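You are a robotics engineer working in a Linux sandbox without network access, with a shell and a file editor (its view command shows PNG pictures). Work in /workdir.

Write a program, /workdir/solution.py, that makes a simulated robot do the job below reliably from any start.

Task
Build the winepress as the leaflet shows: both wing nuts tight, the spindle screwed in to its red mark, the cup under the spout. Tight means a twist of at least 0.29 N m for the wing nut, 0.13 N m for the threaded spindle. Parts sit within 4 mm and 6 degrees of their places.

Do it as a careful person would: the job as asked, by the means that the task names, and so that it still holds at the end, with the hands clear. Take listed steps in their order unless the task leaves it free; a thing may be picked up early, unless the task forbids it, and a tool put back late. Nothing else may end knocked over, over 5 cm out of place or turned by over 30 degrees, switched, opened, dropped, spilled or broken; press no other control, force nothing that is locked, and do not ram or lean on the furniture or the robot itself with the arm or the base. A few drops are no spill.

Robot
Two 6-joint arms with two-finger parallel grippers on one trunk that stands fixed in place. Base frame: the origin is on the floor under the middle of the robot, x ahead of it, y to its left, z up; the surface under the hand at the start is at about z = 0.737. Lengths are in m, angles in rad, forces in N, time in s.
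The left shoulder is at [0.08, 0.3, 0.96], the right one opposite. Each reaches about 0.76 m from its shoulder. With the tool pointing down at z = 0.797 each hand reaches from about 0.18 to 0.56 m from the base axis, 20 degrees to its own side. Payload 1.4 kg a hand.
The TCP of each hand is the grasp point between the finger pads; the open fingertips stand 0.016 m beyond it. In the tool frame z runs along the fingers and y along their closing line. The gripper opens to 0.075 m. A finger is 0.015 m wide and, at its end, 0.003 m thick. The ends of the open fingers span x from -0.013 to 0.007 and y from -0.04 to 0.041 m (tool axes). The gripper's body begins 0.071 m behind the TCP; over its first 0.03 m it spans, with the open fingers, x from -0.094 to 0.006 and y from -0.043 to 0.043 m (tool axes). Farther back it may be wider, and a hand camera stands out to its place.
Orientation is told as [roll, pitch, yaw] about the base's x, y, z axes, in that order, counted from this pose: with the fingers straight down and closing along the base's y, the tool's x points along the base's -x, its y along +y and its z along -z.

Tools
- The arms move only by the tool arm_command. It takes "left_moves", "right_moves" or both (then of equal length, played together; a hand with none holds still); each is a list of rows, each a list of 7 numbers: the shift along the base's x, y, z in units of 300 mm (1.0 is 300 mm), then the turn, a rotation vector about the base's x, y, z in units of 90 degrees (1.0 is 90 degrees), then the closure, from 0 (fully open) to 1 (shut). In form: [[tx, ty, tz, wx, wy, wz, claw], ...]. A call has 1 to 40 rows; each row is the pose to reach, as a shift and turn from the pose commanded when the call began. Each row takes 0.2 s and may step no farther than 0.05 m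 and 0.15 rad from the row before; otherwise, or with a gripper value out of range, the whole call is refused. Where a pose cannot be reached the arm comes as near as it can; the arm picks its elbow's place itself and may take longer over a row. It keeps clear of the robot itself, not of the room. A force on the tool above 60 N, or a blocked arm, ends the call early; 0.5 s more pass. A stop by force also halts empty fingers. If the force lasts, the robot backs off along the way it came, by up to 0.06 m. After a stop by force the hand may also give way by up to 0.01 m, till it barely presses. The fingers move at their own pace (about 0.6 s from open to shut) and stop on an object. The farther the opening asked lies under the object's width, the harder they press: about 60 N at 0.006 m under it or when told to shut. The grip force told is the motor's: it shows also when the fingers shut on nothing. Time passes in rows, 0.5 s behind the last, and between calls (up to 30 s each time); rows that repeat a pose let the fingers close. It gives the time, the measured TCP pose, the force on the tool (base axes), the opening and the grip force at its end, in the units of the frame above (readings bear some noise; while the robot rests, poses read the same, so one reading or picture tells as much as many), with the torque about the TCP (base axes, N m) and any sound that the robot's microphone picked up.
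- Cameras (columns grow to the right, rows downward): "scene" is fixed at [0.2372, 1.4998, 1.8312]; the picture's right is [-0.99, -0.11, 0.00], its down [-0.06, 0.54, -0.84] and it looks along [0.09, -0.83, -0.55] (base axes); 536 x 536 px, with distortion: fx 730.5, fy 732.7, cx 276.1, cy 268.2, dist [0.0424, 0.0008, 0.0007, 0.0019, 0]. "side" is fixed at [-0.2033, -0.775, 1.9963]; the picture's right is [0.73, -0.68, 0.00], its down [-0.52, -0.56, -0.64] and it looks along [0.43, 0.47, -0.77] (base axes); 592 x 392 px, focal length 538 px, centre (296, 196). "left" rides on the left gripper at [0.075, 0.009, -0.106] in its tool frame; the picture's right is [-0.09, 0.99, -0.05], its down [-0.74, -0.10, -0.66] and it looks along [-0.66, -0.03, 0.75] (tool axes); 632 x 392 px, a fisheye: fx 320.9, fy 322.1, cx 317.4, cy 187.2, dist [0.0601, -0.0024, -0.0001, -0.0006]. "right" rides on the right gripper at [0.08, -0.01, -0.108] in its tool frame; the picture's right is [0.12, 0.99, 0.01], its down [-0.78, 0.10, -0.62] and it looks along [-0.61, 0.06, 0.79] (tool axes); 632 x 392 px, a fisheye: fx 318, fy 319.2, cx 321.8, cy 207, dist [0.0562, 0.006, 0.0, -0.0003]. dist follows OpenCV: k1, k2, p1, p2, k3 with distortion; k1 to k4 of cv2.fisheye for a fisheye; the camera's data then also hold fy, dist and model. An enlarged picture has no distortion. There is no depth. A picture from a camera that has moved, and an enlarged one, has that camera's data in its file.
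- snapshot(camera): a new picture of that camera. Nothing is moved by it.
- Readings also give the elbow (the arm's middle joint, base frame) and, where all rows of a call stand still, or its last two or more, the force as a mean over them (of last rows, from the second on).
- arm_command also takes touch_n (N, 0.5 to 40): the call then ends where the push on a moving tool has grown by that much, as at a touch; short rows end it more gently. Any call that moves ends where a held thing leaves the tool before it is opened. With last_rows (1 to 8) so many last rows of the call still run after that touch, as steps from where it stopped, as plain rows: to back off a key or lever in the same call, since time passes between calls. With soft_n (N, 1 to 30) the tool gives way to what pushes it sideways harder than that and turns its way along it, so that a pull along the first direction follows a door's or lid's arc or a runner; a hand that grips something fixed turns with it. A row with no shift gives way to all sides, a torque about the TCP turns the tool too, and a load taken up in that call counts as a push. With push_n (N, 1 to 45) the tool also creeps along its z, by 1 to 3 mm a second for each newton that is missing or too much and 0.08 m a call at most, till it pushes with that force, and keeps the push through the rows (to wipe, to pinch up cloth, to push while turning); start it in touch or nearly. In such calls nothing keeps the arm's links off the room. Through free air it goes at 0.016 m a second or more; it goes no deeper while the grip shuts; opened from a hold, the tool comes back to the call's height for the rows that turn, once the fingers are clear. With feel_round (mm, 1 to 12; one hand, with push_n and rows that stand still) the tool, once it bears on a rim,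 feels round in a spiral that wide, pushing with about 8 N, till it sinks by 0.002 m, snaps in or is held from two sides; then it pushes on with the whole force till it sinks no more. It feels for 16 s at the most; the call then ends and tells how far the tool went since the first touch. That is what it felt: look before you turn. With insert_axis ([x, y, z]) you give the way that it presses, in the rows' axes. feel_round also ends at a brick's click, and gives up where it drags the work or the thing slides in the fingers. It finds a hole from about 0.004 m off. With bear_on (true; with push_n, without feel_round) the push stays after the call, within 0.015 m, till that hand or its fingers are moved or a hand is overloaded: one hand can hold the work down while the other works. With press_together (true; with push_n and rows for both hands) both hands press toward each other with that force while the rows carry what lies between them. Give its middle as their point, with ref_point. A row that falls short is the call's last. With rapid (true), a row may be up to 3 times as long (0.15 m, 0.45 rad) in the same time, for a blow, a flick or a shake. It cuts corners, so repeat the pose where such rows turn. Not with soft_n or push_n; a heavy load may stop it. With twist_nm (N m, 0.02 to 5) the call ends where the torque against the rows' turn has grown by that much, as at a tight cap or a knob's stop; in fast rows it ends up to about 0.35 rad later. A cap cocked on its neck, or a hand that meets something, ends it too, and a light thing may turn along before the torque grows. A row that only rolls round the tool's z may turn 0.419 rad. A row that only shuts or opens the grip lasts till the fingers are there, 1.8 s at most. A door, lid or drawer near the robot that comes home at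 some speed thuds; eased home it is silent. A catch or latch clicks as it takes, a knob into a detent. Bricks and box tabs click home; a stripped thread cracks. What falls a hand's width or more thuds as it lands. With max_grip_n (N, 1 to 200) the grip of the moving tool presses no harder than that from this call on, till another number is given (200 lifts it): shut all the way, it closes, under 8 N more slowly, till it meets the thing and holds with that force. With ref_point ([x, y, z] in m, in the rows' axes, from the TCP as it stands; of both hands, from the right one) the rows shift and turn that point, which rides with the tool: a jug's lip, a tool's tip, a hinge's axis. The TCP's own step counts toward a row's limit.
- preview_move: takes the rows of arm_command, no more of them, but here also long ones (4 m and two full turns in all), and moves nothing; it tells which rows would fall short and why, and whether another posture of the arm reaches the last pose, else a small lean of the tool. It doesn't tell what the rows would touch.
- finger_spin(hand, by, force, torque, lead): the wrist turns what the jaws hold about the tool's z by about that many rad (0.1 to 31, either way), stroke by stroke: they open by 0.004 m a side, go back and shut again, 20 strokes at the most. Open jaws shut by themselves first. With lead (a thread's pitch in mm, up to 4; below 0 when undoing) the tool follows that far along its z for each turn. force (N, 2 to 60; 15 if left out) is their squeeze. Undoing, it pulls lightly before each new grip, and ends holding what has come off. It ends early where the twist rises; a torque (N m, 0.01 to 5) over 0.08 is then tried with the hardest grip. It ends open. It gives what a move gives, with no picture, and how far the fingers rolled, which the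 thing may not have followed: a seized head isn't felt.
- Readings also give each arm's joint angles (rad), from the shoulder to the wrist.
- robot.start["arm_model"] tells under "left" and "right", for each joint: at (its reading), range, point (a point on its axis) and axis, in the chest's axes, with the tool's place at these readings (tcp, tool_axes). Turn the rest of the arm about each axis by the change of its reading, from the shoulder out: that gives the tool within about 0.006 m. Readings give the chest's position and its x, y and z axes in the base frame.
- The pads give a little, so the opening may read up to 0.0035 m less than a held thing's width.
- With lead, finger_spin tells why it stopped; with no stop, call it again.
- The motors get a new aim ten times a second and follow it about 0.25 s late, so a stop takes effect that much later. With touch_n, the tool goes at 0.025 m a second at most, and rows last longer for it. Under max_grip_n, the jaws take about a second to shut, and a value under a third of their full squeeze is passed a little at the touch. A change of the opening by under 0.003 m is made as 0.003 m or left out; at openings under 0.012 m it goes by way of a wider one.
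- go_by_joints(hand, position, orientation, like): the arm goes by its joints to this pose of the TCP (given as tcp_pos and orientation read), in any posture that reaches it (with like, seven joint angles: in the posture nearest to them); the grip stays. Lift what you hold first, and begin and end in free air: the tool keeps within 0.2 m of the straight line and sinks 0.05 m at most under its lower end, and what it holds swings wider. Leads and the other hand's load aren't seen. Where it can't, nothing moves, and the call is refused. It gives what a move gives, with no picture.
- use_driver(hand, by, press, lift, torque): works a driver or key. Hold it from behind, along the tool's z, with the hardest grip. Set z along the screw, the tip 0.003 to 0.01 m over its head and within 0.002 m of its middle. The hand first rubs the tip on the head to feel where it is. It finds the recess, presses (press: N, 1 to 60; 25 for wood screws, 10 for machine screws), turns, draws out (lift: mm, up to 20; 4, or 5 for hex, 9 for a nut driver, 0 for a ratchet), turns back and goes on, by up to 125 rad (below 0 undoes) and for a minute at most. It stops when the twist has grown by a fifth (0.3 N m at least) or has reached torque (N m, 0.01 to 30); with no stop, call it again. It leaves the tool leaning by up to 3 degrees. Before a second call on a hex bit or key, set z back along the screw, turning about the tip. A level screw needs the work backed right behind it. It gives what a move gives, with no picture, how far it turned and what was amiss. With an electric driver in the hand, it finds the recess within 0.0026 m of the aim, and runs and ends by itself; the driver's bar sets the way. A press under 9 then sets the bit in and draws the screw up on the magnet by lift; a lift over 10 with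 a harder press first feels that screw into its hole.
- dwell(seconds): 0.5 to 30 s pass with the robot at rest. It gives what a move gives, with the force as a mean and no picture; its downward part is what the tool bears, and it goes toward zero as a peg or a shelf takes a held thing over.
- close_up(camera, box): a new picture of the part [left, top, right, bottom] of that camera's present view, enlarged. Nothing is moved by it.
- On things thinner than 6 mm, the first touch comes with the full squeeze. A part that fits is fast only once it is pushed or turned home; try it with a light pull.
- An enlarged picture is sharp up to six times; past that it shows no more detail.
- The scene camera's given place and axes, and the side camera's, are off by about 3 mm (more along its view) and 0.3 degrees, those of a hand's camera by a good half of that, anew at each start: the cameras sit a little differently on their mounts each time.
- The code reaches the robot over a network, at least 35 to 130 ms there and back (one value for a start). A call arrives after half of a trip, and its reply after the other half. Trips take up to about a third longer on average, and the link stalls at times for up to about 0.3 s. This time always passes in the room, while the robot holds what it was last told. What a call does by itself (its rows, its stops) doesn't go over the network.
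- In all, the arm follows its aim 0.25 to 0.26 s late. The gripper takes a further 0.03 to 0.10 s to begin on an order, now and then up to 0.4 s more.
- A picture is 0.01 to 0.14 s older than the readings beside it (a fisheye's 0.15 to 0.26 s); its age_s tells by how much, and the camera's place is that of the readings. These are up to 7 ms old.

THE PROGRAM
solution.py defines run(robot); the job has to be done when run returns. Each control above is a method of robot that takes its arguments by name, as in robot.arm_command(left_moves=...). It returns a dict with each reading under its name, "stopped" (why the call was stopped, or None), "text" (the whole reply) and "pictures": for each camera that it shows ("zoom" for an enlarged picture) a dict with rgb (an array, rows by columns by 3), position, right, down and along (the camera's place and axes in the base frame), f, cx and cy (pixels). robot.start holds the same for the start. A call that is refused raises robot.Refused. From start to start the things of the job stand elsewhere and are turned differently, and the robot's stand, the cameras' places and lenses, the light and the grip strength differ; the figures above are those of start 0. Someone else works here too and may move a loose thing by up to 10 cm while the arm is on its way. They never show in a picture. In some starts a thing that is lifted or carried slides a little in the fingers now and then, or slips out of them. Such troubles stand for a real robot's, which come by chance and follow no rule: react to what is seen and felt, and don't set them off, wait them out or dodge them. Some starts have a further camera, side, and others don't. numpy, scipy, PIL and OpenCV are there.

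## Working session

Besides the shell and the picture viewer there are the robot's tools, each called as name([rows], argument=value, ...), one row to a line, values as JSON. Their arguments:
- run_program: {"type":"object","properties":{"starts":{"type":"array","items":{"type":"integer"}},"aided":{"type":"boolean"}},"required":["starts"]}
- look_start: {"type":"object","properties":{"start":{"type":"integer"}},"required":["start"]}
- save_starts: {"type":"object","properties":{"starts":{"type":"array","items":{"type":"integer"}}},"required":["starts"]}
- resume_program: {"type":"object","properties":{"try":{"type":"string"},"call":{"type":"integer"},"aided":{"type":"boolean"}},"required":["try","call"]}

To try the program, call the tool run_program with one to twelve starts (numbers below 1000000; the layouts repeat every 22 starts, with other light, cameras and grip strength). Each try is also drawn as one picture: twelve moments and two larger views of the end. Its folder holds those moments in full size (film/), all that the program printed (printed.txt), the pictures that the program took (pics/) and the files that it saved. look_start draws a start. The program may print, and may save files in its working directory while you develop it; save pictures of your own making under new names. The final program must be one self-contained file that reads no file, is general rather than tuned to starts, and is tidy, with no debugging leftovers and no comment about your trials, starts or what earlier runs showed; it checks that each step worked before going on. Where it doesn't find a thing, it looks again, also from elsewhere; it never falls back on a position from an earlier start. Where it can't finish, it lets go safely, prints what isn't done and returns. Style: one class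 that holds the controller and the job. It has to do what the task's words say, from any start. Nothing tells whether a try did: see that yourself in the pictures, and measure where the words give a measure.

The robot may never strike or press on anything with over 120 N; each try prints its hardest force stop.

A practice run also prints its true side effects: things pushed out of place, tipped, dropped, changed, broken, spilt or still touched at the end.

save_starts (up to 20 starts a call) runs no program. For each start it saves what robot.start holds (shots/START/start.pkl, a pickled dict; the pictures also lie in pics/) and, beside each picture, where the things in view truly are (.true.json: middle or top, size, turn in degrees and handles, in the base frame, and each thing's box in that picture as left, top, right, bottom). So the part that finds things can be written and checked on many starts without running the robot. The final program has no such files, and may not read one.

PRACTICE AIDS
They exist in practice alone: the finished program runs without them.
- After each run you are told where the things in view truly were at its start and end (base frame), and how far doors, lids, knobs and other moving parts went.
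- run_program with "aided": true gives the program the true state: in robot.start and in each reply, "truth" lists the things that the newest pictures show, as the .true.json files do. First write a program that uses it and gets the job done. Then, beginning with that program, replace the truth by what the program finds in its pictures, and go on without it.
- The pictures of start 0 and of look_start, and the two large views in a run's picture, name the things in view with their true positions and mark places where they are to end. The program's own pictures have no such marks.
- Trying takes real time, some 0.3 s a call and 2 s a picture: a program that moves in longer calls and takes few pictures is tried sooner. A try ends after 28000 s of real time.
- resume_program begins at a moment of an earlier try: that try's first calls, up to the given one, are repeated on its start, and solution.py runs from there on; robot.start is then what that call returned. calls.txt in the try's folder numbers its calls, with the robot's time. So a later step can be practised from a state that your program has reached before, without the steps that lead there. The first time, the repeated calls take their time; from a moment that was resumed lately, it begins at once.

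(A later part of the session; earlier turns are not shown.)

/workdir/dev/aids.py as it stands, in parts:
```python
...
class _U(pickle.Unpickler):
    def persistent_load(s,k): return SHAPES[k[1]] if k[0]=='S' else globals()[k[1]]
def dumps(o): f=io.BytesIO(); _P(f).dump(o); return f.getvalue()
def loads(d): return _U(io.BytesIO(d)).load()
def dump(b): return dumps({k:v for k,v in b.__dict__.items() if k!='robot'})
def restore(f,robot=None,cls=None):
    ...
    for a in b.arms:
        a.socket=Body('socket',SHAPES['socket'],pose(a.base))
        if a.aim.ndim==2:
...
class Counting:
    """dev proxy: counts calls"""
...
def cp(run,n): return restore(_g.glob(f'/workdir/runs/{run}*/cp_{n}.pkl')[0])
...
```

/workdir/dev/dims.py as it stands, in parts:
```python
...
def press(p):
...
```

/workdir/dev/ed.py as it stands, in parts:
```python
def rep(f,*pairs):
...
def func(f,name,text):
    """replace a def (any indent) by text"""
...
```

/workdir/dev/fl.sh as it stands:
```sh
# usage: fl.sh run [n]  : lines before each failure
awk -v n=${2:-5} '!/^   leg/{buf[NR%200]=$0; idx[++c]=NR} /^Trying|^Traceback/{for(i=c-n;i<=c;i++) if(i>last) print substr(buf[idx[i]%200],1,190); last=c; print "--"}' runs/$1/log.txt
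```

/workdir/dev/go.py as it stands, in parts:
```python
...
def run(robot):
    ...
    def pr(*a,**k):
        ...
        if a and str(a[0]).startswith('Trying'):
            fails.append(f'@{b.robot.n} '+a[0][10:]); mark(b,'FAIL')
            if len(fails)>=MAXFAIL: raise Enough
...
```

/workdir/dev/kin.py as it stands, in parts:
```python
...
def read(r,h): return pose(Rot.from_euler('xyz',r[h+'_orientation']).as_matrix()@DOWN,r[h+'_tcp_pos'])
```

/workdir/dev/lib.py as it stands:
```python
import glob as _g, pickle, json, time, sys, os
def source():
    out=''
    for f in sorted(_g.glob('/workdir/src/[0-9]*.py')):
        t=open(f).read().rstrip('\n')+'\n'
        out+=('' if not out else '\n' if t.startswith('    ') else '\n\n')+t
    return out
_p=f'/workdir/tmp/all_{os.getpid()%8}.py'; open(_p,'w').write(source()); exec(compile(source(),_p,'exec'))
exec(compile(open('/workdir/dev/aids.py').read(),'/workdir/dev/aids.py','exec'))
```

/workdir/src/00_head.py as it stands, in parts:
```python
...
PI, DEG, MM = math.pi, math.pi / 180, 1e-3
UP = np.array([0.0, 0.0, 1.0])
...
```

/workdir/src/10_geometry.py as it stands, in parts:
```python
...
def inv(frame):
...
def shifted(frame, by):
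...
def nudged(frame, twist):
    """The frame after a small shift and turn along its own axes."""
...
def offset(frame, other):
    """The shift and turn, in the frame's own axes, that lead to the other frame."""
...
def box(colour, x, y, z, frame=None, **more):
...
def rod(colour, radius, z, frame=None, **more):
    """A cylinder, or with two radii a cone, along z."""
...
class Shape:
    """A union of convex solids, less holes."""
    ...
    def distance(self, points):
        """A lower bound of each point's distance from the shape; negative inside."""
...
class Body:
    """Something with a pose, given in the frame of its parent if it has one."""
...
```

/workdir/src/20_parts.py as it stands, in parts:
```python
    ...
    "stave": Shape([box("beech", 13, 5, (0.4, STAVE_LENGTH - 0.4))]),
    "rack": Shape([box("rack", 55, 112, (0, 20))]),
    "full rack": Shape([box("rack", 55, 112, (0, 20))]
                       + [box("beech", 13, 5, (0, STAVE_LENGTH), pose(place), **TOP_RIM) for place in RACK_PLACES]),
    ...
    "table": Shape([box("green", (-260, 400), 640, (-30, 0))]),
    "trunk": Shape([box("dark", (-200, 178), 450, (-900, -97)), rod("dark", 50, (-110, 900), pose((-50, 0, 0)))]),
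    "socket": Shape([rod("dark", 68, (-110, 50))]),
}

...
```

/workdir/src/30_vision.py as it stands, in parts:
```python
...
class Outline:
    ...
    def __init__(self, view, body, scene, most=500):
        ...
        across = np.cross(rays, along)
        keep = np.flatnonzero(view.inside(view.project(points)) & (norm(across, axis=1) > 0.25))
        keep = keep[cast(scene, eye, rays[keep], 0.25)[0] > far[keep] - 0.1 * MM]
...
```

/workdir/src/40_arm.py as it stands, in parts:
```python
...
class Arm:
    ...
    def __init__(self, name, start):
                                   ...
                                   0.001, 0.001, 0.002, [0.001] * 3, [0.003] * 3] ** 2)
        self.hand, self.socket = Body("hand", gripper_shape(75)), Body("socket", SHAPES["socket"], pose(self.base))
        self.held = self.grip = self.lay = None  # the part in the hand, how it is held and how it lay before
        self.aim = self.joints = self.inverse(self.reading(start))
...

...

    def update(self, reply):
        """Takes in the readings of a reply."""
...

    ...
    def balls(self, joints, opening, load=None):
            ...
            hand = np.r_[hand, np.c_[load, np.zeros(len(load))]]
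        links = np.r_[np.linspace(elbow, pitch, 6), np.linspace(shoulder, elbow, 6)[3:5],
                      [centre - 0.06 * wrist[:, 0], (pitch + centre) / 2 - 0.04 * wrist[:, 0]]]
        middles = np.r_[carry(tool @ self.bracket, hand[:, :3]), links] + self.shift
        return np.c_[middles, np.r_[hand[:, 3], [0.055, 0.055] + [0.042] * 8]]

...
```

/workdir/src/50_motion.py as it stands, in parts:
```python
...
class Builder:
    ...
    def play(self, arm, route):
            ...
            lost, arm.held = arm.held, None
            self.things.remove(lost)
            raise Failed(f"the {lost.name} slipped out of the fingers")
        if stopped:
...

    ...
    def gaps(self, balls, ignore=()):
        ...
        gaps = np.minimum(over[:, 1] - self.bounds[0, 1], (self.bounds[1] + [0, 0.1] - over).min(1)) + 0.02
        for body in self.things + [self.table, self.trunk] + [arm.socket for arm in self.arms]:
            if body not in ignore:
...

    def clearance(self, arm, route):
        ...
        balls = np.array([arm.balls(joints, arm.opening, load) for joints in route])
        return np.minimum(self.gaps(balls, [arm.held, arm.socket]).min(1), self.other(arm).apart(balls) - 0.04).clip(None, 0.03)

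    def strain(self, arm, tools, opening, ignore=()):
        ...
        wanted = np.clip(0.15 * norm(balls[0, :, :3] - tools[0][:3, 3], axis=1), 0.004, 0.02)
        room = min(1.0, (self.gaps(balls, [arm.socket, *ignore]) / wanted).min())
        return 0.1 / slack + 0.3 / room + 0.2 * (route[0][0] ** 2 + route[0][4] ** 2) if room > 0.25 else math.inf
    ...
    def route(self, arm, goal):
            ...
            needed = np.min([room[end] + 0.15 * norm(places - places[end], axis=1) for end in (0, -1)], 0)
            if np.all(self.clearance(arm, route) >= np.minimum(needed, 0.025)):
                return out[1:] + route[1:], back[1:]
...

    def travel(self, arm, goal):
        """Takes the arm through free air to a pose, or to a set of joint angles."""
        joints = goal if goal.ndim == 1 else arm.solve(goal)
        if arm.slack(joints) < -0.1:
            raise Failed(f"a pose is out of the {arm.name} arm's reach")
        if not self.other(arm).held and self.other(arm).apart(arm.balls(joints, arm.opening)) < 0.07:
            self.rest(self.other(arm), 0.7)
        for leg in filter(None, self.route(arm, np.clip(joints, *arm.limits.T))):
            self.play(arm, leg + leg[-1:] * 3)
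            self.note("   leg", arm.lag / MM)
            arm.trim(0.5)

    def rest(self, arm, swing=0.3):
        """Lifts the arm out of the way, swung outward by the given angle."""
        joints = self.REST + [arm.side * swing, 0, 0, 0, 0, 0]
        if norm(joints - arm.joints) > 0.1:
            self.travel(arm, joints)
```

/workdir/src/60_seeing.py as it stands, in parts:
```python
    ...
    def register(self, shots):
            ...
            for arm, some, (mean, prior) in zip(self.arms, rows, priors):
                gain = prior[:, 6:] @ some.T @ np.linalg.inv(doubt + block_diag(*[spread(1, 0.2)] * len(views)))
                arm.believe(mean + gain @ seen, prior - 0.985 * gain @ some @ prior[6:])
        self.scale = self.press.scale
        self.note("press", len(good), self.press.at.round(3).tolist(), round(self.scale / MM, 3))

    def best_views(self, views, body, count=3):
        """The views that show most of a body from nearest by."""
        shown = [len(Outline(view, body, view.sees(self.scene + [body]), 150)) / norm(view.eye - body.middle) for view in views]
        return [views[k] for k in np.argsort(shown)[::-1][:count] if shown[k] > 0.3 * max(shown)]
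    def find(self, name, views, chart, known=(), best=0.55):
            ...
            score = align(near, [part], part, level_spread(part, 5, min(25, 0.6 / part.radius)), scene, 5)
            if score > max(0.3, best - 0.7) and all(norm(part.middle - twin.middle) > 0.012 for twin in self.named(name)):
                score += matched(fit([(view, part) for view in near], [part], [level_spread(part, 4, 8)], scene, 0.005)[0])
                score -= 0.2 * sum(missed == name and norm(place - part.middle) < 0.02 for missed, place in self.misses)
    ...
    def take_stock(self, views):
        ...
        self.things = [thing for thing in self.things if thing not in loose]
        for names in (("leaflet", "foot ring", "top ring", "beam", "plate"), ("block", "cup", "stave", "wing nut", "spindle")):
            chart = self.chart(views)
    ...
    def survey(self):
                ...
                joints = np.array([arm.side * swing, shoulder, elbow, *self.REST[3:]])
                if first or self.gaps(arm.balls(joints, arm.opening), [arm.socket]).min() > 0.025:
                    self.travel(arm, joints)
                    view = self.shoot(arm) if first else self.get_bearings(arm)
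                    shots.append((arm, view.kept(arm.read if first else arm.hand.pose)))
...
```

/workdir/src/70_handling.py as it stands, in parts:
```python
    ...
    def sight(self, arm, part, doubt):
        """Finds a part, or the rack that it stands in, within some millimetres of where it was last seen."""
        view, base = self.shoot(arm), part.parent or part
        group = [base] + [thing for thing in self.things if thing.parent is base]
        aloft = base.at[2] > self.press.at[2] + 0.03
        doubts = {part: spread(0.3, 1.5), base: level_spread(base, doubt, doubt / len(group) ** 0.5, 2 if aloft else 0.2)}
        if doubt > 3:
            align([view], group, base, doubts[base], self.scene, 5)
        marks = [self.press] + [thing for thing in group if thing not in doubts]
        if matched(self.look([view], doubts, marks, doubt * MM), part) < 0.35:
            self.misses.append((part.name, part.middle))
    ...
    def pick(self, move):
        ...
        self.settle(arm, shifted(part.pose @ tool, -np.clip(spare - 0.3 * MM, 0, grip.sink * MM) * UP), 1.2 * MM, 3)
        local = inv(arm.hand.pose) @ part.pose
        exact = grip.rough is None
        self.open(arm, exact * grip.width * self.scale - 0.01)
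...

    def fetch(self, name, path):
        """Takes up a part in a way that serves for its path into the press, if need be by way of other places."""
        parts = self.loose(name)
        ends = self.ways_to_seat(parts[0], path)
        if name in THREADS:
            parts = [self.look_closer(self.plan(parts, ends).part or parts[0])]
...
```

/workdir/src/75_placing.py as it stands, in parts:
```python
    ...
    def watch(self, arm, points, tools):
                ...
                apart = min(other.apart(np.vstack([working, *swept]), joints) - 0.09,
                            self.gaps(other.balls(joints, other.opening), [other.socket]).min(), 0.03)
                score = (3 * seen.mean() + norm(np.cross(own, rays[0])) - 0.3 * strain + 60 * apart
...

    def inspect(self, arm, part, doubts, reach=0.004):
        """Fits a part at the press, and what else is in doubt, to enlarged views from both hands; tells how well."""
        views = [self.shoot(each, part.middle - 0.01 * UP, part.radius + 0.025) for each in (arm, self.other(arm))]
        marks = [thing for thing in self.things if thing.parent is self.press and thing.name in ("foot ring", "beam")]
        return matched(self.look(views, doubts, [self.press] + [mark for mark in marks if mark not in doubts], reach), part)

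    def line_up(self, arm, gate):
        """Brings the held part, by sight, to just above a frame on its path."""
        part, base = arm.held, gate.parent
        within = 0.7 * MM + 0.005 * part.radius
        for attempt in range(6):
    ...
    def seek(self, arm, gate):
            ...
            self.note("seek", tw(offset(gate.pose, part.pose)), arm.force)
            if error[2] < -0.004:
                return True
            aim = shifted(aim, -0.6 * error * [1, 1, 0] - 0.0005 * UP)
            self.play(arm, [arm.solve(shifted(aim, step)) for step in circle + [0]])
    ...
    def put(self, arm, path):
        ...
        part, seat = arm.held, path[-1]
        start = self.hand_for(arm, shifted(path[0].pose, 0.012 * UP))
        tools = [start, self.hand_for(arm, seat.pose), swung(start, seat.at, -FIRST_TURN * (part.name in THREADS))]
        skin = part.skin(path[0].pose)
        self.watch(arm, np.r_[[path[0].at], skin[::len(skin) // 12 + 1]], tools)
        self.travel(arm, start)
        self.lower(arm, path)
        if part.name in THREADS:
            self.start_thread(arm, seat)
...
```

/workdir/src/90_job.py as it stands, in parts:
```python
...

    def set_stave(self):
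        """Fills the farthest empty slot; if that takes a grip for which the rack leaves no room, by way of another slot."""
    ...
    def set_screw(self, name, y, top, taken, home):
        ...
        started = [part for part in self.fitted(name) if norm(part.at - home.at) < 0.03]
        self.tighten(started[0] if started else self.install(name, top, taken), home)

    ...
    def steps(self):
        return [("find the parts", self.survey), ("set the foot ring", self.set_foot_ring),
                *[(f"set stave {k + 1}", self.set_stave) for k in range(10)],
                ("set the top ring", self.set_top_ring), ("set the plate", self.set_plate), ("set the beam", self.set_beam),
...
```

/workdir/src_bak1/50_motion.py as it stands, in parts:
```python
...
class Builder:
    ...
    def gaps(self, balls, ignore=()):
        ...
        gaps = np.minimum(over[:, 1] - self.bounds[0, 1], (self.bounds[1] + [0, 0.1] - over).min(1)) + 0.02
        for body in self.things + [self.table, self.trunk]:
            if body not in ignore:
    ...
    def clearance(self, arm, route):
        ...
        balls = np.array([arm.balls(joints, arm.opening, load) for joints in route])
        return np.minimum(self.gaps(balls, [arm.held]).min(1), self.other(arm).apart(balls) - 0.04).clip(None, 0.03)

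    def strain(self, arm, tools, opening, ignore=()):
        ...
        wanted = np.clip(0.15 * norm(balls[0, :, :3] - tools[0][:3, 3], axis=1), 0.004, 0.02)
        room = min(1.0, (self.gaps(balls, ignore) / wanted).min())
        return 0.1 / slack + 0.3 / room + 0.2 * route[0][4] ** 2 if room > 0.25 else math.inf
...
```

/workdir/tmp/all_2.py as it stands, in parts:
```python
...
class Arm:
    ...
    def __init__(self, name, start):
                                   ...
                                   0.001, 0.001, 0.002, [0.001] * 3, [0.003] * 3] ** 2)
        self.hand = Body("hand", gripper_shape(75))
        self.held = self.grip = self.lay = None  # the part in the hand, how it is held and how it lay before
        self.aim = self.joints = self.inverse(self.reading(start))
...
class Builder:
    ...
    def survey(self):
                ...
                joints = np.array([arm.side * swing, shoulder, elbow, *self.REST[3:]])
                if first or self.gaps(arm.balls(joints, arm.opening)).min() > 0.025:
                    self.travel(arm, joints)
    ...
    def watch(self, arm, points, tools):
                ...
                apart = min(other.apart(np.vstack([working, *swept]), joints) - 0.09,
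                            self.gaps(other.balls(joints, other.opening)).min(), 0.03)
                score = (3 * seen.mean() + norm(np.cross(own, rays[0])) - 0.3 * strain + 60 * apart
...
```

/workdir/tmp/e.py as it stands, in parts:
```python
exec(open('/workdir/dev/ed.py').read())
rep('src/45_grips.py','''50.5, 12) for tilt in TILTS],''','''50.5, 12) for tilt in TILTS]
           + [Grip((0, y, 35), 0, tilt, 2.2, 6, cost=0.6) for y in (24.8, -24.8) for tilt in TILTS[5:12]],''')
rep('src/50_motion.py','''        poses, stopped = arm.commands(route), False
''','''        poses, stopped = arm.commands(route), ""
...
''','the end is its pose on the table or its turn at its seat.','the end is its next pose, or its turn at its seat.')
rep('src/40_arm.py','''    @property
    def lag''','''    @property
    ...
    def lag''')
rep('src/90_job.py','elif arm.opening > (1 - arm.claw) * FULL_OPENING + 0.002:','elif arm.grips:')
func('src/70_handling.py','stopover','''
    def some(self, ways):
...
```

View /workdir/tmp/m1.png

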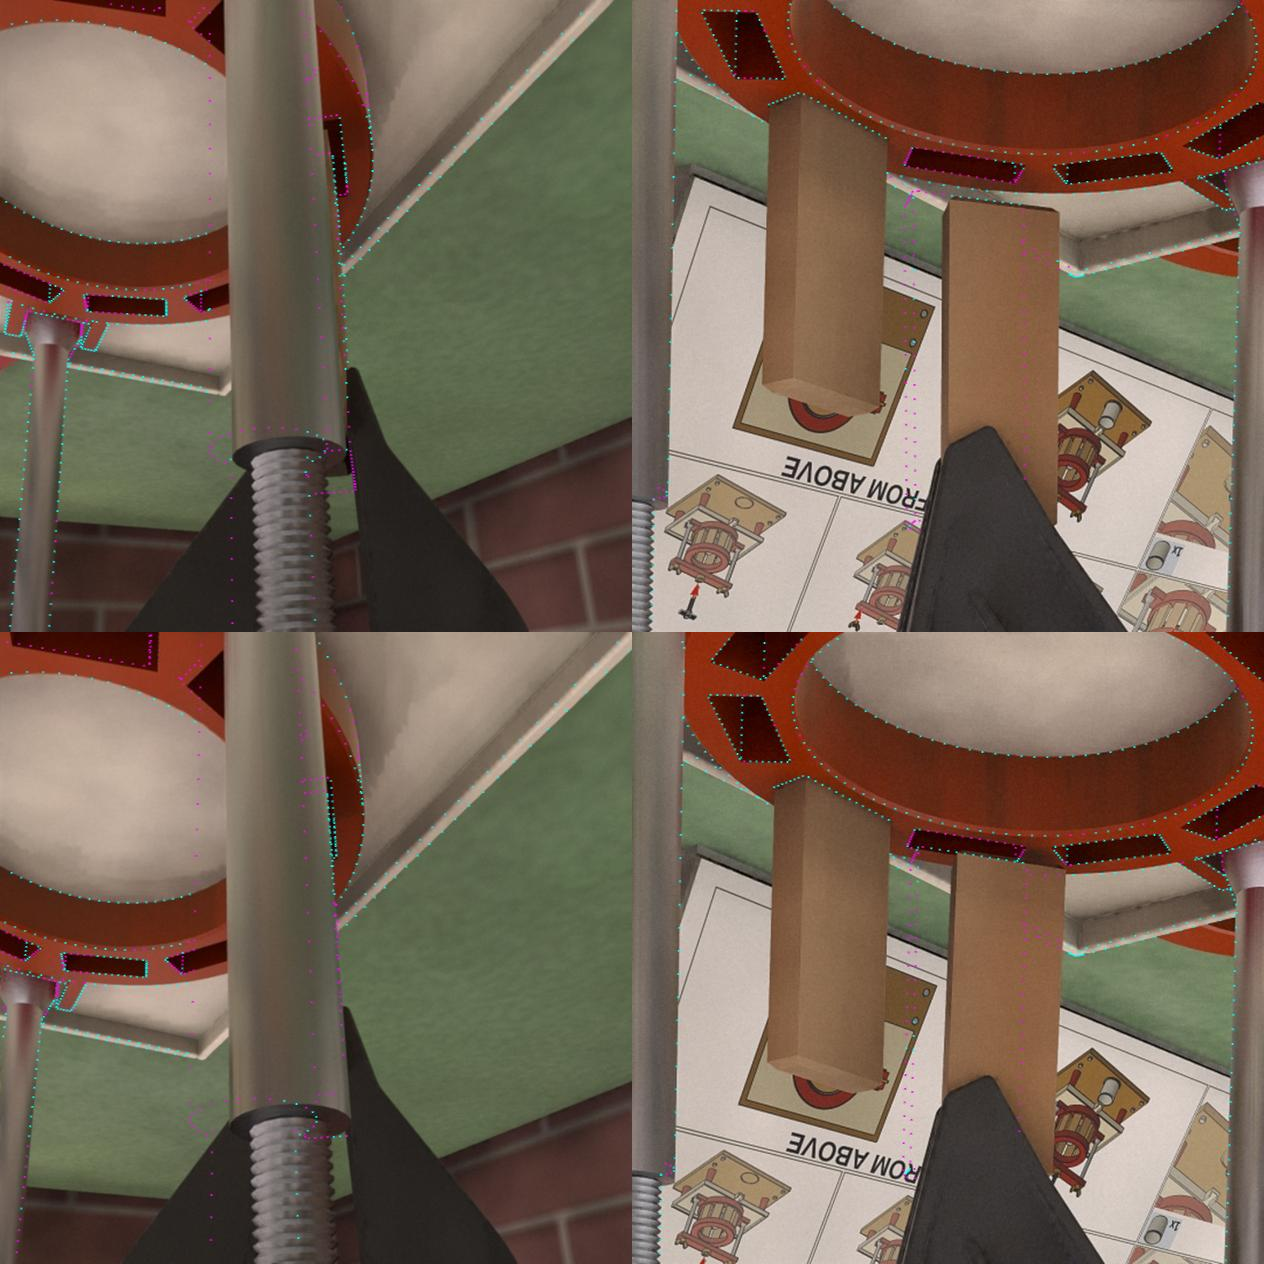

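```bash
cd /workdir && cat >> dev/aids.py <<'E'
def who(b,arm,q,only=None):
    load = None if arm.held is None else arm.held.skin(arm.held.local)
    B=arm.balls(q,arm.opening,load); bodies=only or [x for x in b.scene+[b.trunk,b.other(arm).socket] if x is not arm.held]
    G=np.array([x.distance(B[:,:3],0.2)-B[:,3] for x in bodies]); i,k=np.unravel_index(G.argmin(),G.shape)
    return f'{G.min()*1e3:.0f} ball{k}{(B[k]*1e3).round().astype(int).tolist()} {bodies[i].name} other {b.other(arm).apart(B)*1e3-40:.0f}'
E
cat > tmp/r1.py <<'E'
exec(open('/workdir/dev/lib.py').read())
for n,k in ((117,1),(447,1),(622,0)):
    b=cp('036_start34',n); a=b.arms[k]; P=a.links(a.joints)[0]
    print(a.joints,[(p*1e3).round().astype(int).tolist() for p in P[1:]],(a.hand.at*1e3).round(),(a.camera.eye*1e3).round()); print('   ',who(b,a,a.joints,[b.trunk]),'|',who(b,a,a.joints,[b.other(a).socket]),'|',who(b,a,a.joints,[a.socket]))
b=cp('036_start13',507); a=b.arms[1]
print(a.joints,a.grip); print([who(b,a,x) for x in b.escape(a,a.joints)])
E
python3 tmp/r1.py; sed -n 12,36p src/30_vision.py; df -h /workdir | tail -1
```

```text
[ 0.34 -0.87  2.54  0.63 -0.34 -0.23] [[-111, -360, 1131], [125, -277, 1165], [176, -259, 1115]] [ 246. -188.  970.] [ 156. -289.  980.]
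    94 ball6[250, -179, 958, 2] trunk other 389 | 388 ball66[219, -170, 1082, 14] socket other 389 | 4 ball88[149, -298, 980, 17] socket other 389
[ 1.08 -0.86  2.54  0.69  0.39  0.47] [[-24, -459, 1132], [93, -238, 1166], [117, -192, 1113]] [ 196. -140.  964.] [  85. -217.  979.]
    87 ball7[213, -152, 952, 2] trunk other 137 | 333 ball66[179, -115, 1076, 14] socket other 137 | -7 ball88[76, -223, 979, 17] socket other 137
[-0.48 -0.32  2.5   0.68 -0.07 -0.13] [[4, 330, 1210], [212, 221, 1120], [231, 211, 1050]] [237. 218. 874.] [145. 255. 960.]
    39 ball55[224, 200, 905, 7] trunk other 362 | 376 ball97[289, 186, 1060, 42] socket other 362 | 2 ball88[137, 258, 966, 17] socket other 362
[ 1.27  0.89  1.53 -0.02  1.15  0.68] Grip(at=(0, 0, 65), azimuth=0, tilt=70, width=10, depth=11, spare=6, cost=0.0, sink=0, above=0, rough=None)
['7 ball88[202, 148, 786, 17] trunk other 48', '17 ball88[212, 148, 796, 17] trunk other 34', '24 ball98[375, 146, 780, 0] rack other 27', '24 ball98[375, 132, 780, 0] rack other 27', '25 ball98[375, 118, 780, 0] rack other 27', '25 ball98[375, 104, 781, 0] rack other 29', '27 ball88[222, 86, 807, 17] trunk other 25', '27 ball88[222, 72, 807, 17] trunk other 30', '27 ball88[222, 62, 817, 17] trunk other 30', '35 ball88[230, 54, 809, 17] trunk other 30']
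class View:
    """One picture, with its lens and the body that carries the camera."""

    def __init__(self, picture, carrier, mount):
        self.picture, self.carrier, self.mount = picture, carrier, mount
        self.rgb = cv2.GaussianBlur(picture["rgb"].astype(np.float32), (0, 0), 0.7)
        self.tones = tone(cv2.GaussianBlur(self.rgb, (0, 0), 1.0))
        self.size = np.array(self.rgb.shape[1::-1])
        self.focal = np.array([picture["f"], picture.get("fy", picture["f"])])
        self.centre = np.array([picture["cx"], picture["cy"]]) - 0.5

    @property
    def pose(self):
        return self.carrier.pose @ self.mount

    @property
    def eye(self):
        return self.pose[:3, 3]

    def kept(self, frame):
        """The same view, with its hand fixed at the pose."""
        return View(self.picture, Body("hand", self.carrier.shape, frame), self.mount)

    def sees(self, scene):
        return scene + [self.carrier] * (self.carrier.shape is not None and self.carrier not in scene)
/dev/vda        252G  5.0G   77G   7% /
```

```bash
cd /workdir && cat >> dev/aids.py <<'E'
class _P(pickle.Pickler):
    def persistent_id(s,o):
        if isinstance(o,Shape): return next((('S',n) for n,x in SHAPES.items() if x is o),None)
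        if isinstance(o,View): return ('V',{k:v for k,v in o.picture.items() if k!='rgb'},o.picture['rgb'].shape,o.carrier,o.mount)
        if isinstance(o,type) and o.__name__ in('Body','Arm','Shape','Solid','View','Grip','Outline','Move'): return ('C',o.__name__)
class _U(pickle.Unpickler):
    def persistent_load(s,k):
        if k[0]=='V':
            p=dict(k[1]); p['rgb']=np.array(Image.open(p['file']).convert('RGB')) if 'file' in p else np.zeros(k[2],np.uint8); return View(p,k[3],k[4])
        return SHAPES[k[1]] if k[0]=='S' else globals()[k[1]]
_ga=Counting.__getattr__
def _ga2(s,k):
    g=_ga(s,k)
    def h(**a):
        r=g(**a)
        for p in (r.get('pictures') or {}).values():
            os.makedirs('rec',exist_ok=True); p['file']=os.path.abspath(f'rec/p{s.n}.png'); cv2.imwrite(p['file'],p['rgb'][...,::-1],[cv2.IMWRITE_PNG_COMPRESSION,1])
        if r.get('pictures') and r.get('truth'): s.__dict__['true']=r['truth']
        return r
    return h
Counting.__getattr__=_ga2
def recorded(name):
    f=getattr(Builder,name)
    def g(s,*a,**k):
        if not isinstance(s.robot,Counting): return f(s,*a,**k)
        n0=s.robot.n; d=dumps(({k:v for k,v in s.__dict__.items() if k!='robot'},a,k)); shots=[]; sh=Builder.shoot
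        def shoot(*x,**y): v=sh(s,*x,**y); shots.append({k:v for k,v in v.picture.items() if k!='rgb'}); return v
        s.shoot=shoot
        try: return f(s,*a,**k)
        finally:
            del s.shoot; os.makedirs('rec',exist_ok=True); pickle.dump((d,shots,s.robot.__dict__.get('true')),open(f'rec/{name}{s.robot.n}.pkl','wb'))
    setattr(Builder,name,g)
for _n in ('inspect','sight','get_bearings'): recorded(_n)
def replay(f):
    """-> builder (whose shoot gives the recorded pictures), args, kwargs, truth"""
    d,shots,true=pickle.load(open(f,'rb')); st,a,k=loads(d); b=Builder.__new__(Builder); b.__dict__.update(st); b.robot=None; it=iter(shots*9)
    def shoot(arm,*x,**y): p=dict(next(it)); p['rgb']=np.array(Image.open(p['file']).convert('RGB')); return View(p,arm.hand,arm.mount)
    b.shoot=shoot; return b,a,k,true
E
sed -i "s/        a.socket=Body('socket',SHAPES\['socket'\],pose(a.base))/        a.__dict__.pop('socket',None)/; s/\[b.trunk,b.other(arm).socket\]/[b.trunk]/" dev/aids.py
python3 - <<'E'
exec(open('/workdir/dev/ed.py').read())
rep('dev/aids.py',"return SHAPES[k[1]] if k[0]=='S' else globals()[k[1]]\n_ga","return SHAPES.get(k[1]) if k[0]=='S' else globals()[k[1]]\n_ga")
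rep('src/20_parts.py','''    "trunk": Shape([box("dark", (-200, 178), 450, (-900, -97)), rod("dark", 50, (-110, 900), pose((-50, 0, 0)))]),
    "socket": Shape([rod("dark", 68, (-110, 50))]),
''','''    "trunk": Shape([box("dark", (-200, 178), 450, (-900, -97)), rod("dark", 50, (-110, 900), pose((-50, 0, 0)))]
                   + [rod("dark", 68, (-110, 50), pose((60, y, 0))) for y in (300, -300)]),
''')
rep('src/40_arm.py','''        self.hand, self.socket = Body("hand", gripper_shape(75)), Body("socket", SHAPES["socket"], pose(self.base))
''','''        self.hand = Body("hand", gripper_shape(75))
''','np.linspace(shoulder, elbow, 6)[3:5],','[0.25 * shoulder + 0.75 * elbow],','[0.042] * 8','[0.042] * 7')
rep('src/50_motion.py','''        for body in self.things + [self.table, self.trunk] + [arm.socket for arm in self.arms]:''','''        for body in self.things + [self.table, self.trunk]:''',
'self.gaps(balls, [arm.held, arm.socket])','self.gaps(balls, [arm.held])',
'(self.gaps(balls, [arm.socket, *ignore]) / wanted)','(self.gaps(balls, ignore) / wanted)')
rep('src/60_seeing.py','self.gaps(arm.balls(joints, arm.opening), [arm.socket])','self.gaps(arm.balls(joints, arm.opening))')
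rep('src/75_placing.py','self.gaps(other.balls(joints, other.opening), [other.socket])','self.gaps(other.balls(joints, other.opening))')
E
python3 tmp/tile.py tmp/m1.png 2 1 runs/036_start13/look125.jpg runs/036_start13/look127.jpg; for s in 13 34 33 5; do grep -c . runs/036_start$s/log.txt; grep '  look' runs/036_start$s/log.txt | python3 -c "
import sys,re,numpy as np
H=[];M=[]
for l in sys.stdin:
    m=re.match(r'\s*look(\d+) [lr]\[(.*?)\|.*?\] (\w+) ([\d.]+)\[(.*?)\|',l)
    if m: H.append((np.linalg.norm([float(x) for x in m[2].split()]),int(m[1]))); M.append((float(m[4]),int(m[1])))
print('hand',[(round(float(a),1),b) for a,b in sorted(H)[-6:]],'match',sorted(M)[:8])"; done
```

```text
313
hand [(4.8, 349), (4.9, 215), (5.1, 137), (6.0, 167), (7.1, 125), (7.1, 300)] match [(0.22, 164), (0.28, 143), (0.29, 147), (0.3, 137), (0.35, 159), (0.36, 151), (0.36, 155), (0.47, 349)]
398
hand [(2.4, 196), (2.9, 42), (2.9, 30), (3.0, 168), (3.1, 523), (5.2, 336)] match [(0.4, 376), (0.46, 65), (0.47, 374), (0.48, 70), (0.49, 380), (0.51, 611), (0.51, 615), (0.53, 36)]
194
hand [(1.8, 31), (1.8, 159), (2.2, 95), (2.2, 97), (2.5, 126), (2.6, 198)] match [(0.49, 57), (0.5, 52), (0.51, 85), (0.52, 73), (0.52, 76), (0.53, 50), (0.53, 69), (0.53, 81)]
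275
hand [(2.7, 427), (2.9, 269), (3.1, 439), (3.5, 29), (3.5, 447), (3.7, 64)] match [(0.22, 365), (0.38, 329), (0.39, 175), (0.52, 415), (0.53, 363), (0.53, 421), (0.53, 447), (0.53, 451)]
```

View /workdir/tmp/m1.png

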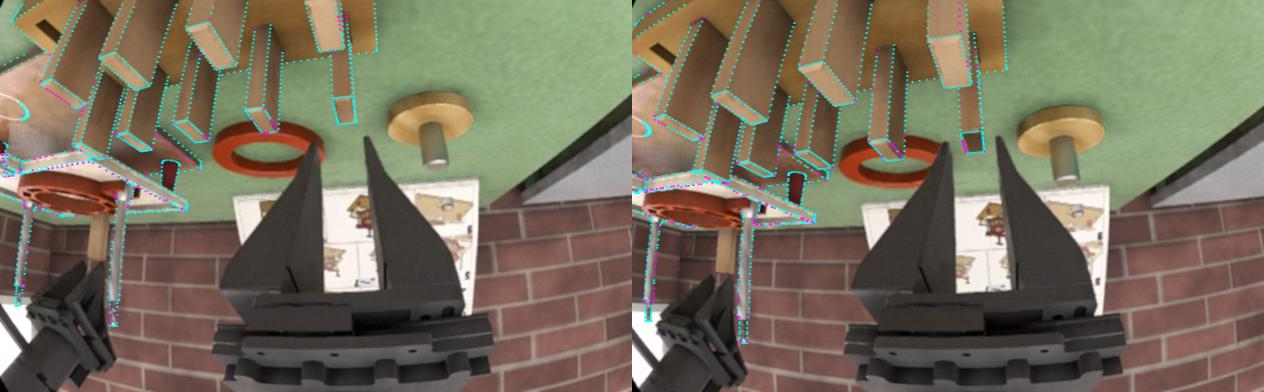

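```bash
cd /workdir && python3 - <<'E'
exec(open('/workdir/dev/ed.py').read())
rep('src/30_vision.py','(norm(across, axis=1) > 0.25))','(norm(across, axis=1) > 0.25) & (far > 0.05))')
rep('src/50_motion.py','np.minimum(needed, 0.025)','np.minimum(needed, 0.025 - 0.00008 * attempt)')
func('src/50_motion.py','travel','''    def travel(self, arm, goal):
        """Takes the arm through free air to a pose, or to a set of joint angles; the other arm makes way if need be."""
        joints, other, load = goal if goal.ndim == 1 else arm.solve(goal), self.other(arm), arm.held
        if arm.slack(joints) < -0.1:
            raise Failed(f"a pose is out of the {arm.name} arm's reach")
        for attempt in range(3):
            if goal.ndim > 1 and not other.held and (attempt or other.apart(arm.balls(joints, arm.opening)) < 0.07):
                self.rest(other, 0.7)
            try:
                for leg in filter(None, self.route(arm, np.clip(joints, *arm.limits.T))):
                    self.play(arm, leg + leg[-1:] * 3)
                    self.note("   leg", arm.lag / MM)
                    arm.trim(0.5)
                return
            except Failed as trouble:
                self.note("travel:", trouble)
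                if attempt == 2 or arm.held is not load:
                    raise
''')
rep('src/60_seeing.py','''                gain = prior[:, 6:] @ some.T @ np.linalg.inv(doubt + block_diag(*[spread(1, 0.2)] * len(views)))
                arm.believe(mean + gain @ seen, prior - 0.985 * gain @ some @ prior[6:])
''','''                gain = prior[:, 6:] @ some.T @ np.linalg.inv(doubt + block_diag(*[spread(1, 0.2)] * len(views)))
                arm.believe(mean + gain @ seen, prior)
        for arm, some in zip(self.arms, rows):
            prior = arm.doubt + np.diag(np.r_[np.zeros(15), [0.005 ** 2] * 3, np.zeros(6)])  # the press is the datum from now on
            noise = block_diag(*[spread(1.6, 0.36)] * len(views))
            gain = prior[:, 6:] @ some.T @ np.linalg.inv(some @ prior[6:, 6:] @ some.T + noise)
            arm.believe(arm.errors, prior - 0.985 * gain @ some @ prior[6:])
''',
'''            if score > max(0.3, best - 0.7) and all(norm(part.middle - twin.middle) > 0.012 for twin in self.named(name)):
''','''            inside = min(thing.distance(0.8 * part.skin(part.pose) + 0.2 * part.middle).min() for thing in self.things)
            if score > max(0.3, best - 0.7) and inside > -0.001 - 0.03 * part.radius:
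''')
rep('src/70_handling.py','''        """Finds a part, or the rack that it stands in, within some millimetres of where it was last seen."""
        view, base = self.shoot(arm), part.parent or part
        group = [base] + [thing for thing in self.things if thing.parent is base]
        aloft = base.at[2] > self.press.at[2] + 0.03
        doubts = {part: spread(0.3, 1.5), base: level_spread(base, doubt, doubt / len(group) ** 0.5, 2 if aloft else 0.2)}
        if doubt > 3:
            align([view], group, base, doubts[base], self.scene, 5)
        marks = [self.press] + [thing for thing in group if thing not in doubts]
''','''        """Finds a part, with what it stands in, within some millimetres of where it was last seen."""
        view, base = self.shoot(arm), part.parent if part.parent in self.things else part
        group, doubts = [base] + [thing for thing in self.things if thing.parent is base], {part: spread(0.3, 0.8)}
        if base is not self.press:
            doubts[base] = level_spread(base, doubt, doubt / len(group) ** 0.5, 2 if base.parent else 0.2)
            if doubt > 3:
                align([view], group, base, doubts[base], self.scene, 5)
        marks = [thing for thing in self.things if thing in (self.press, *group) and thing not in doubts]
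''',
'''        local = inv(arm.hand.pose) @ part.pose
        exact''','''        if norm(arm.lag) > 0.0045:
            raise Failed(f"the fingers do not get around the {part.name}")
        local = inv(arm.hand.pose) @ part.pose
        exact''',
'''    def fetch(self, name, path):
        """Takes up a part in a way that serves for its path into the press, if need be by way of other places."""
        parts = self.loose(name)
        ends = self.ways_to_seat(parts[0], path)
''','''    def fetch(self, parts, path):
        """Takes up one of the parts in a way that serves for its path into the press, if need be by way of other places."""
        name, ends = parts[0].name, self.ways_to_seat(parts[0], path)
''')
rep('src/75_placing.py','''        self.watch(arm, np.r_[[path[0].at], skin[::len(skin) // 12 + 1]], tools)
        self.travel(arm, start)
''','''        self.travel(arm, start)
        self.watch(arm, np.r_[[path[0].at], skin[::len(skin) // 12 + 1]], tools)
''','shifted(path[0].pose, 0.012 * UP))\n        tools','shifted(path[0].pose, 0.014 * UP))\n        tools',
'''            if error[2] < -0.004:
                return True
''','''            if error[2] < -0.004 or norm(error[:2]) > 0.0035:
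                return error[2] < -0.004
''')
rep('src/50_motion.py','''            self.things.remove(lost)
''','''            lost.parent, lost.local = None, arm.lay
''')
func('src/90_job.py','install','''    def install(self, parts, *path):
        """Puts one of the parts into the press along a path of frames; returns that part."""
        move = self.fetch(parts, path)
        self.put(move.arm, [Body("gate", None, gate.local @ move.end, gate.parent) for gate in path])
        part = move.part
        if part.name not in THREADS:
            play = np.array([1, 1, 0, 0, 0, part.name not in TURNS]) * (part.name not in ("beam", "stave"))
            part.local = inv(self.press.pose) @ nudged(path[-1].pose, play * offset(path[-1].pose, part.pose @ inv(move.end)))
        return part
''')
func('src/90_job.py','set_stave','''    def set_stave(self, number):
        """Fills a slot, the far ones first; if that takes a grip for which the rack leaves no room, by way of a nearer slot."""
        foot = self.fitted("foot ring")[0]
        slot, *others = [[foot.spot(*slot_frame(k)[:2, 3], z, k * 36 * DEG) for z in (FOOT_HEIGHT, SLOT_FLOOR)]
                         for k in (5, 4, 6, 3, 7, 2, 8, 1, 9, 0)[number:]]
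        if self.standing_in(slot):
            return
        staves = [stave for other in others for stave in self.standing_in(other)] or self.loose("stave")
        ends = self.ways_to_seat(staves[0], slot)
        least, relay = self.plan(staves, ends).strain, None
        for other in others * bool(least > 3.5 and staves[0].parent is not self.press):
            onward = self.ways_to_lift(staves[0], other[1].pose, ends)
            if onward:
                strain = (min(onward[way][0] + ends[way][0] for way in onward)
                          + self.plan(staves, self.ways_to_seat(staves[0], other)).strain)
                least, relay = (strain, other) if strain < least else (least, relay)
        self.install([self.install(staves, *relay)] if relay else staves, *slot)

    def standing_in(self, slot):
        """The stave in a slot, as a list; it is taken to stand square there."""
        staves = [stave for stave in self.named("stave") if norm(stave.middle - slot[1].point(stave.shape.middle)) < 0.006]
        for stave in staves:
            stave.parent, stave.local = self.press, inv(self.press.pose) @ slot[1].pose
        return staves
''')
s=open('src/90_job.py').read()
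for n in ('foot ring','top ring','plate','beam','cup'): s=s.replace(f'self.install("{n}",',f'self.install(self.loose("{n}"),')
s=s.replace('self.install(name, top, taken)','self.install(self.loose(name), top, taken)').replace('self.set_stave) for k','functools.partial(self.set_stave, k)) for k')
open('src/90_job.py','w').write(s)
E
sed -n 204,236p src/10_geometry.py; bash tmp/both.sh dev/p1.py "13 12" "5 11"
```

```text
    @property
    def pose(self):
        return self.local if self.parent is None else self.parent.pose @ self.local

    @property
    def at(self):
        return self.pose[:3, 3]

    @property
    def middle(self):
        return self.point(self.shape.middle)

    @property
    def radius(self):
        return self.shape.radius * self.scale

    def point(self, millimetres):
        return carry(self.pose, np.asarray(millimetres) * self.scale)

    def spot(self, x, y, z, yaw=0.0):
        """A frame that is fixed to the body, at a place given in its millimetres."""
        return Body("spot", None, pose(np.array([x, y, z]) * self.scale) @ turn(z=yaw), self)

    def attach(self, parent):
        """Changes the parent and keeps the place."""
        self.local = self.pose if parent is None else inv(parent.pose) @ self.pose
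        self.parent = parent

    def skin(self, frame):
        """Points all over the body, if it stood at the frame."""
        return carry(frame, self.shape.skin * self.scale)

13 RIN r43 ST r48 r25 l32 l25 r76 l32 l76 l48 l25 r48 l25 l0 l25 RIN l38 PLA l32 BEA r48 NUT r64 (l62,130) NUT r18~> r88 (r62,130) SPI r86 (r62,130) CUP r38 20s
12 RIN l38 ST l32 l15 r15 l25 l25 r76 r38 l76 l15 l48 l-30 l25 l0 l0> l25 RIN r43 PLA l25 BEA r38 NUT r88:4 (l62,130) NUT r18~:3> r80 (r54,130) SPI r86 (r54,130) CUP r-15 27s
5 RIN l38> l32 ST l43 l43^8:4 l58^8:4 l48 r76 l76:3 l48 l48 l32 r64 l32 RIN r43 PLA l32 BEA r48 NUT r72 (l62,130) NUT r96 (r62,130) SPI r0~:3> r86 (l70,130) CUP r38 19s
11 RIN r38> r38 ST r43 r32 r64^8:4 r48 r76 l43 l76 l53 l48 r25 r54 r62 RIN l43 PLA l43^14 BEA r48 NUT l96 (l70,130) NUT r120> r88 (r62,130) SPI r70 (r62,130) CUP r38 20s
```

```bash
cd /workdir && python3 - <<'E'
exec(open('/workdir/dev/ed.py').read())
rep('src/20_parts.py','''    "rack": Shape([box("rack", 55, 112, (0, 20))]),
''','''    "rack": Shape([box("rack", 55, 112, (0, 20))],
                  [box("rack", 14, 6, (0, 14), pose(place), **TOP_RIM) for place in RACK_PLACES]),
''')
rep('src/40_arm.py','''    def update(self, reply):''','''    def distrust(self, shift):
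        """Allows that the whole arm may be off by about this much more."""
        self.doubt = self.doubt + np.diag(np.r_[np.zeros(15), [shift ** 2] * 3, np.zeros(6)])

    def update(self, reply):''')
rep('src/60_seeing.py','''            prior = arm.doubt + np.diag(np.r_[np.zeros(15), [0.005 ** 2] * 3, np.zeros(6)])  # the press is the datum from now on
            noise = block_diag(*[spread(1.6, 0.36)] * len(views))
''','''            arm.distrust(0.005)  # from here on the press is the datum, wherever it truly stands
            prior, noise = arm.doubt, block_diag(*[spread(1.6, 0.36)] * len(views))
''')
func('src/75_placing.py','inspect','''    def inspect(self, arm, part, doubts, reach=0.004):
        """Fits a part at the press, and what else is in doubt, to enlarged views from both hands; tells how well."""
        views = [self.shoot(each, part.middle - 0.01 * UP, part.radius + 0.025) for each in (arm, self.other(arm))]
        marks = [thing for thing in self.fitted("foot ring") + self.fitted("beam") + [self.press] if thing not in doubts]
        score = matched(self.look(views, doubts, marks, reach), part)
        if score < 0.4:
            arm.distrust(0.003)
            score = matched(self.look(views, doubts, marks, 0.012), part)
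        return score
''')
rep('dev/go.py',"fails.append(f'@{b.robot.n} '+a[0][10:])","fails.append(f'@{b.robot.n} '+a[0][14:])")
E
python3 dev/build.py dev/go.py MAXFAIL=4
```

```text
2175 lines
```

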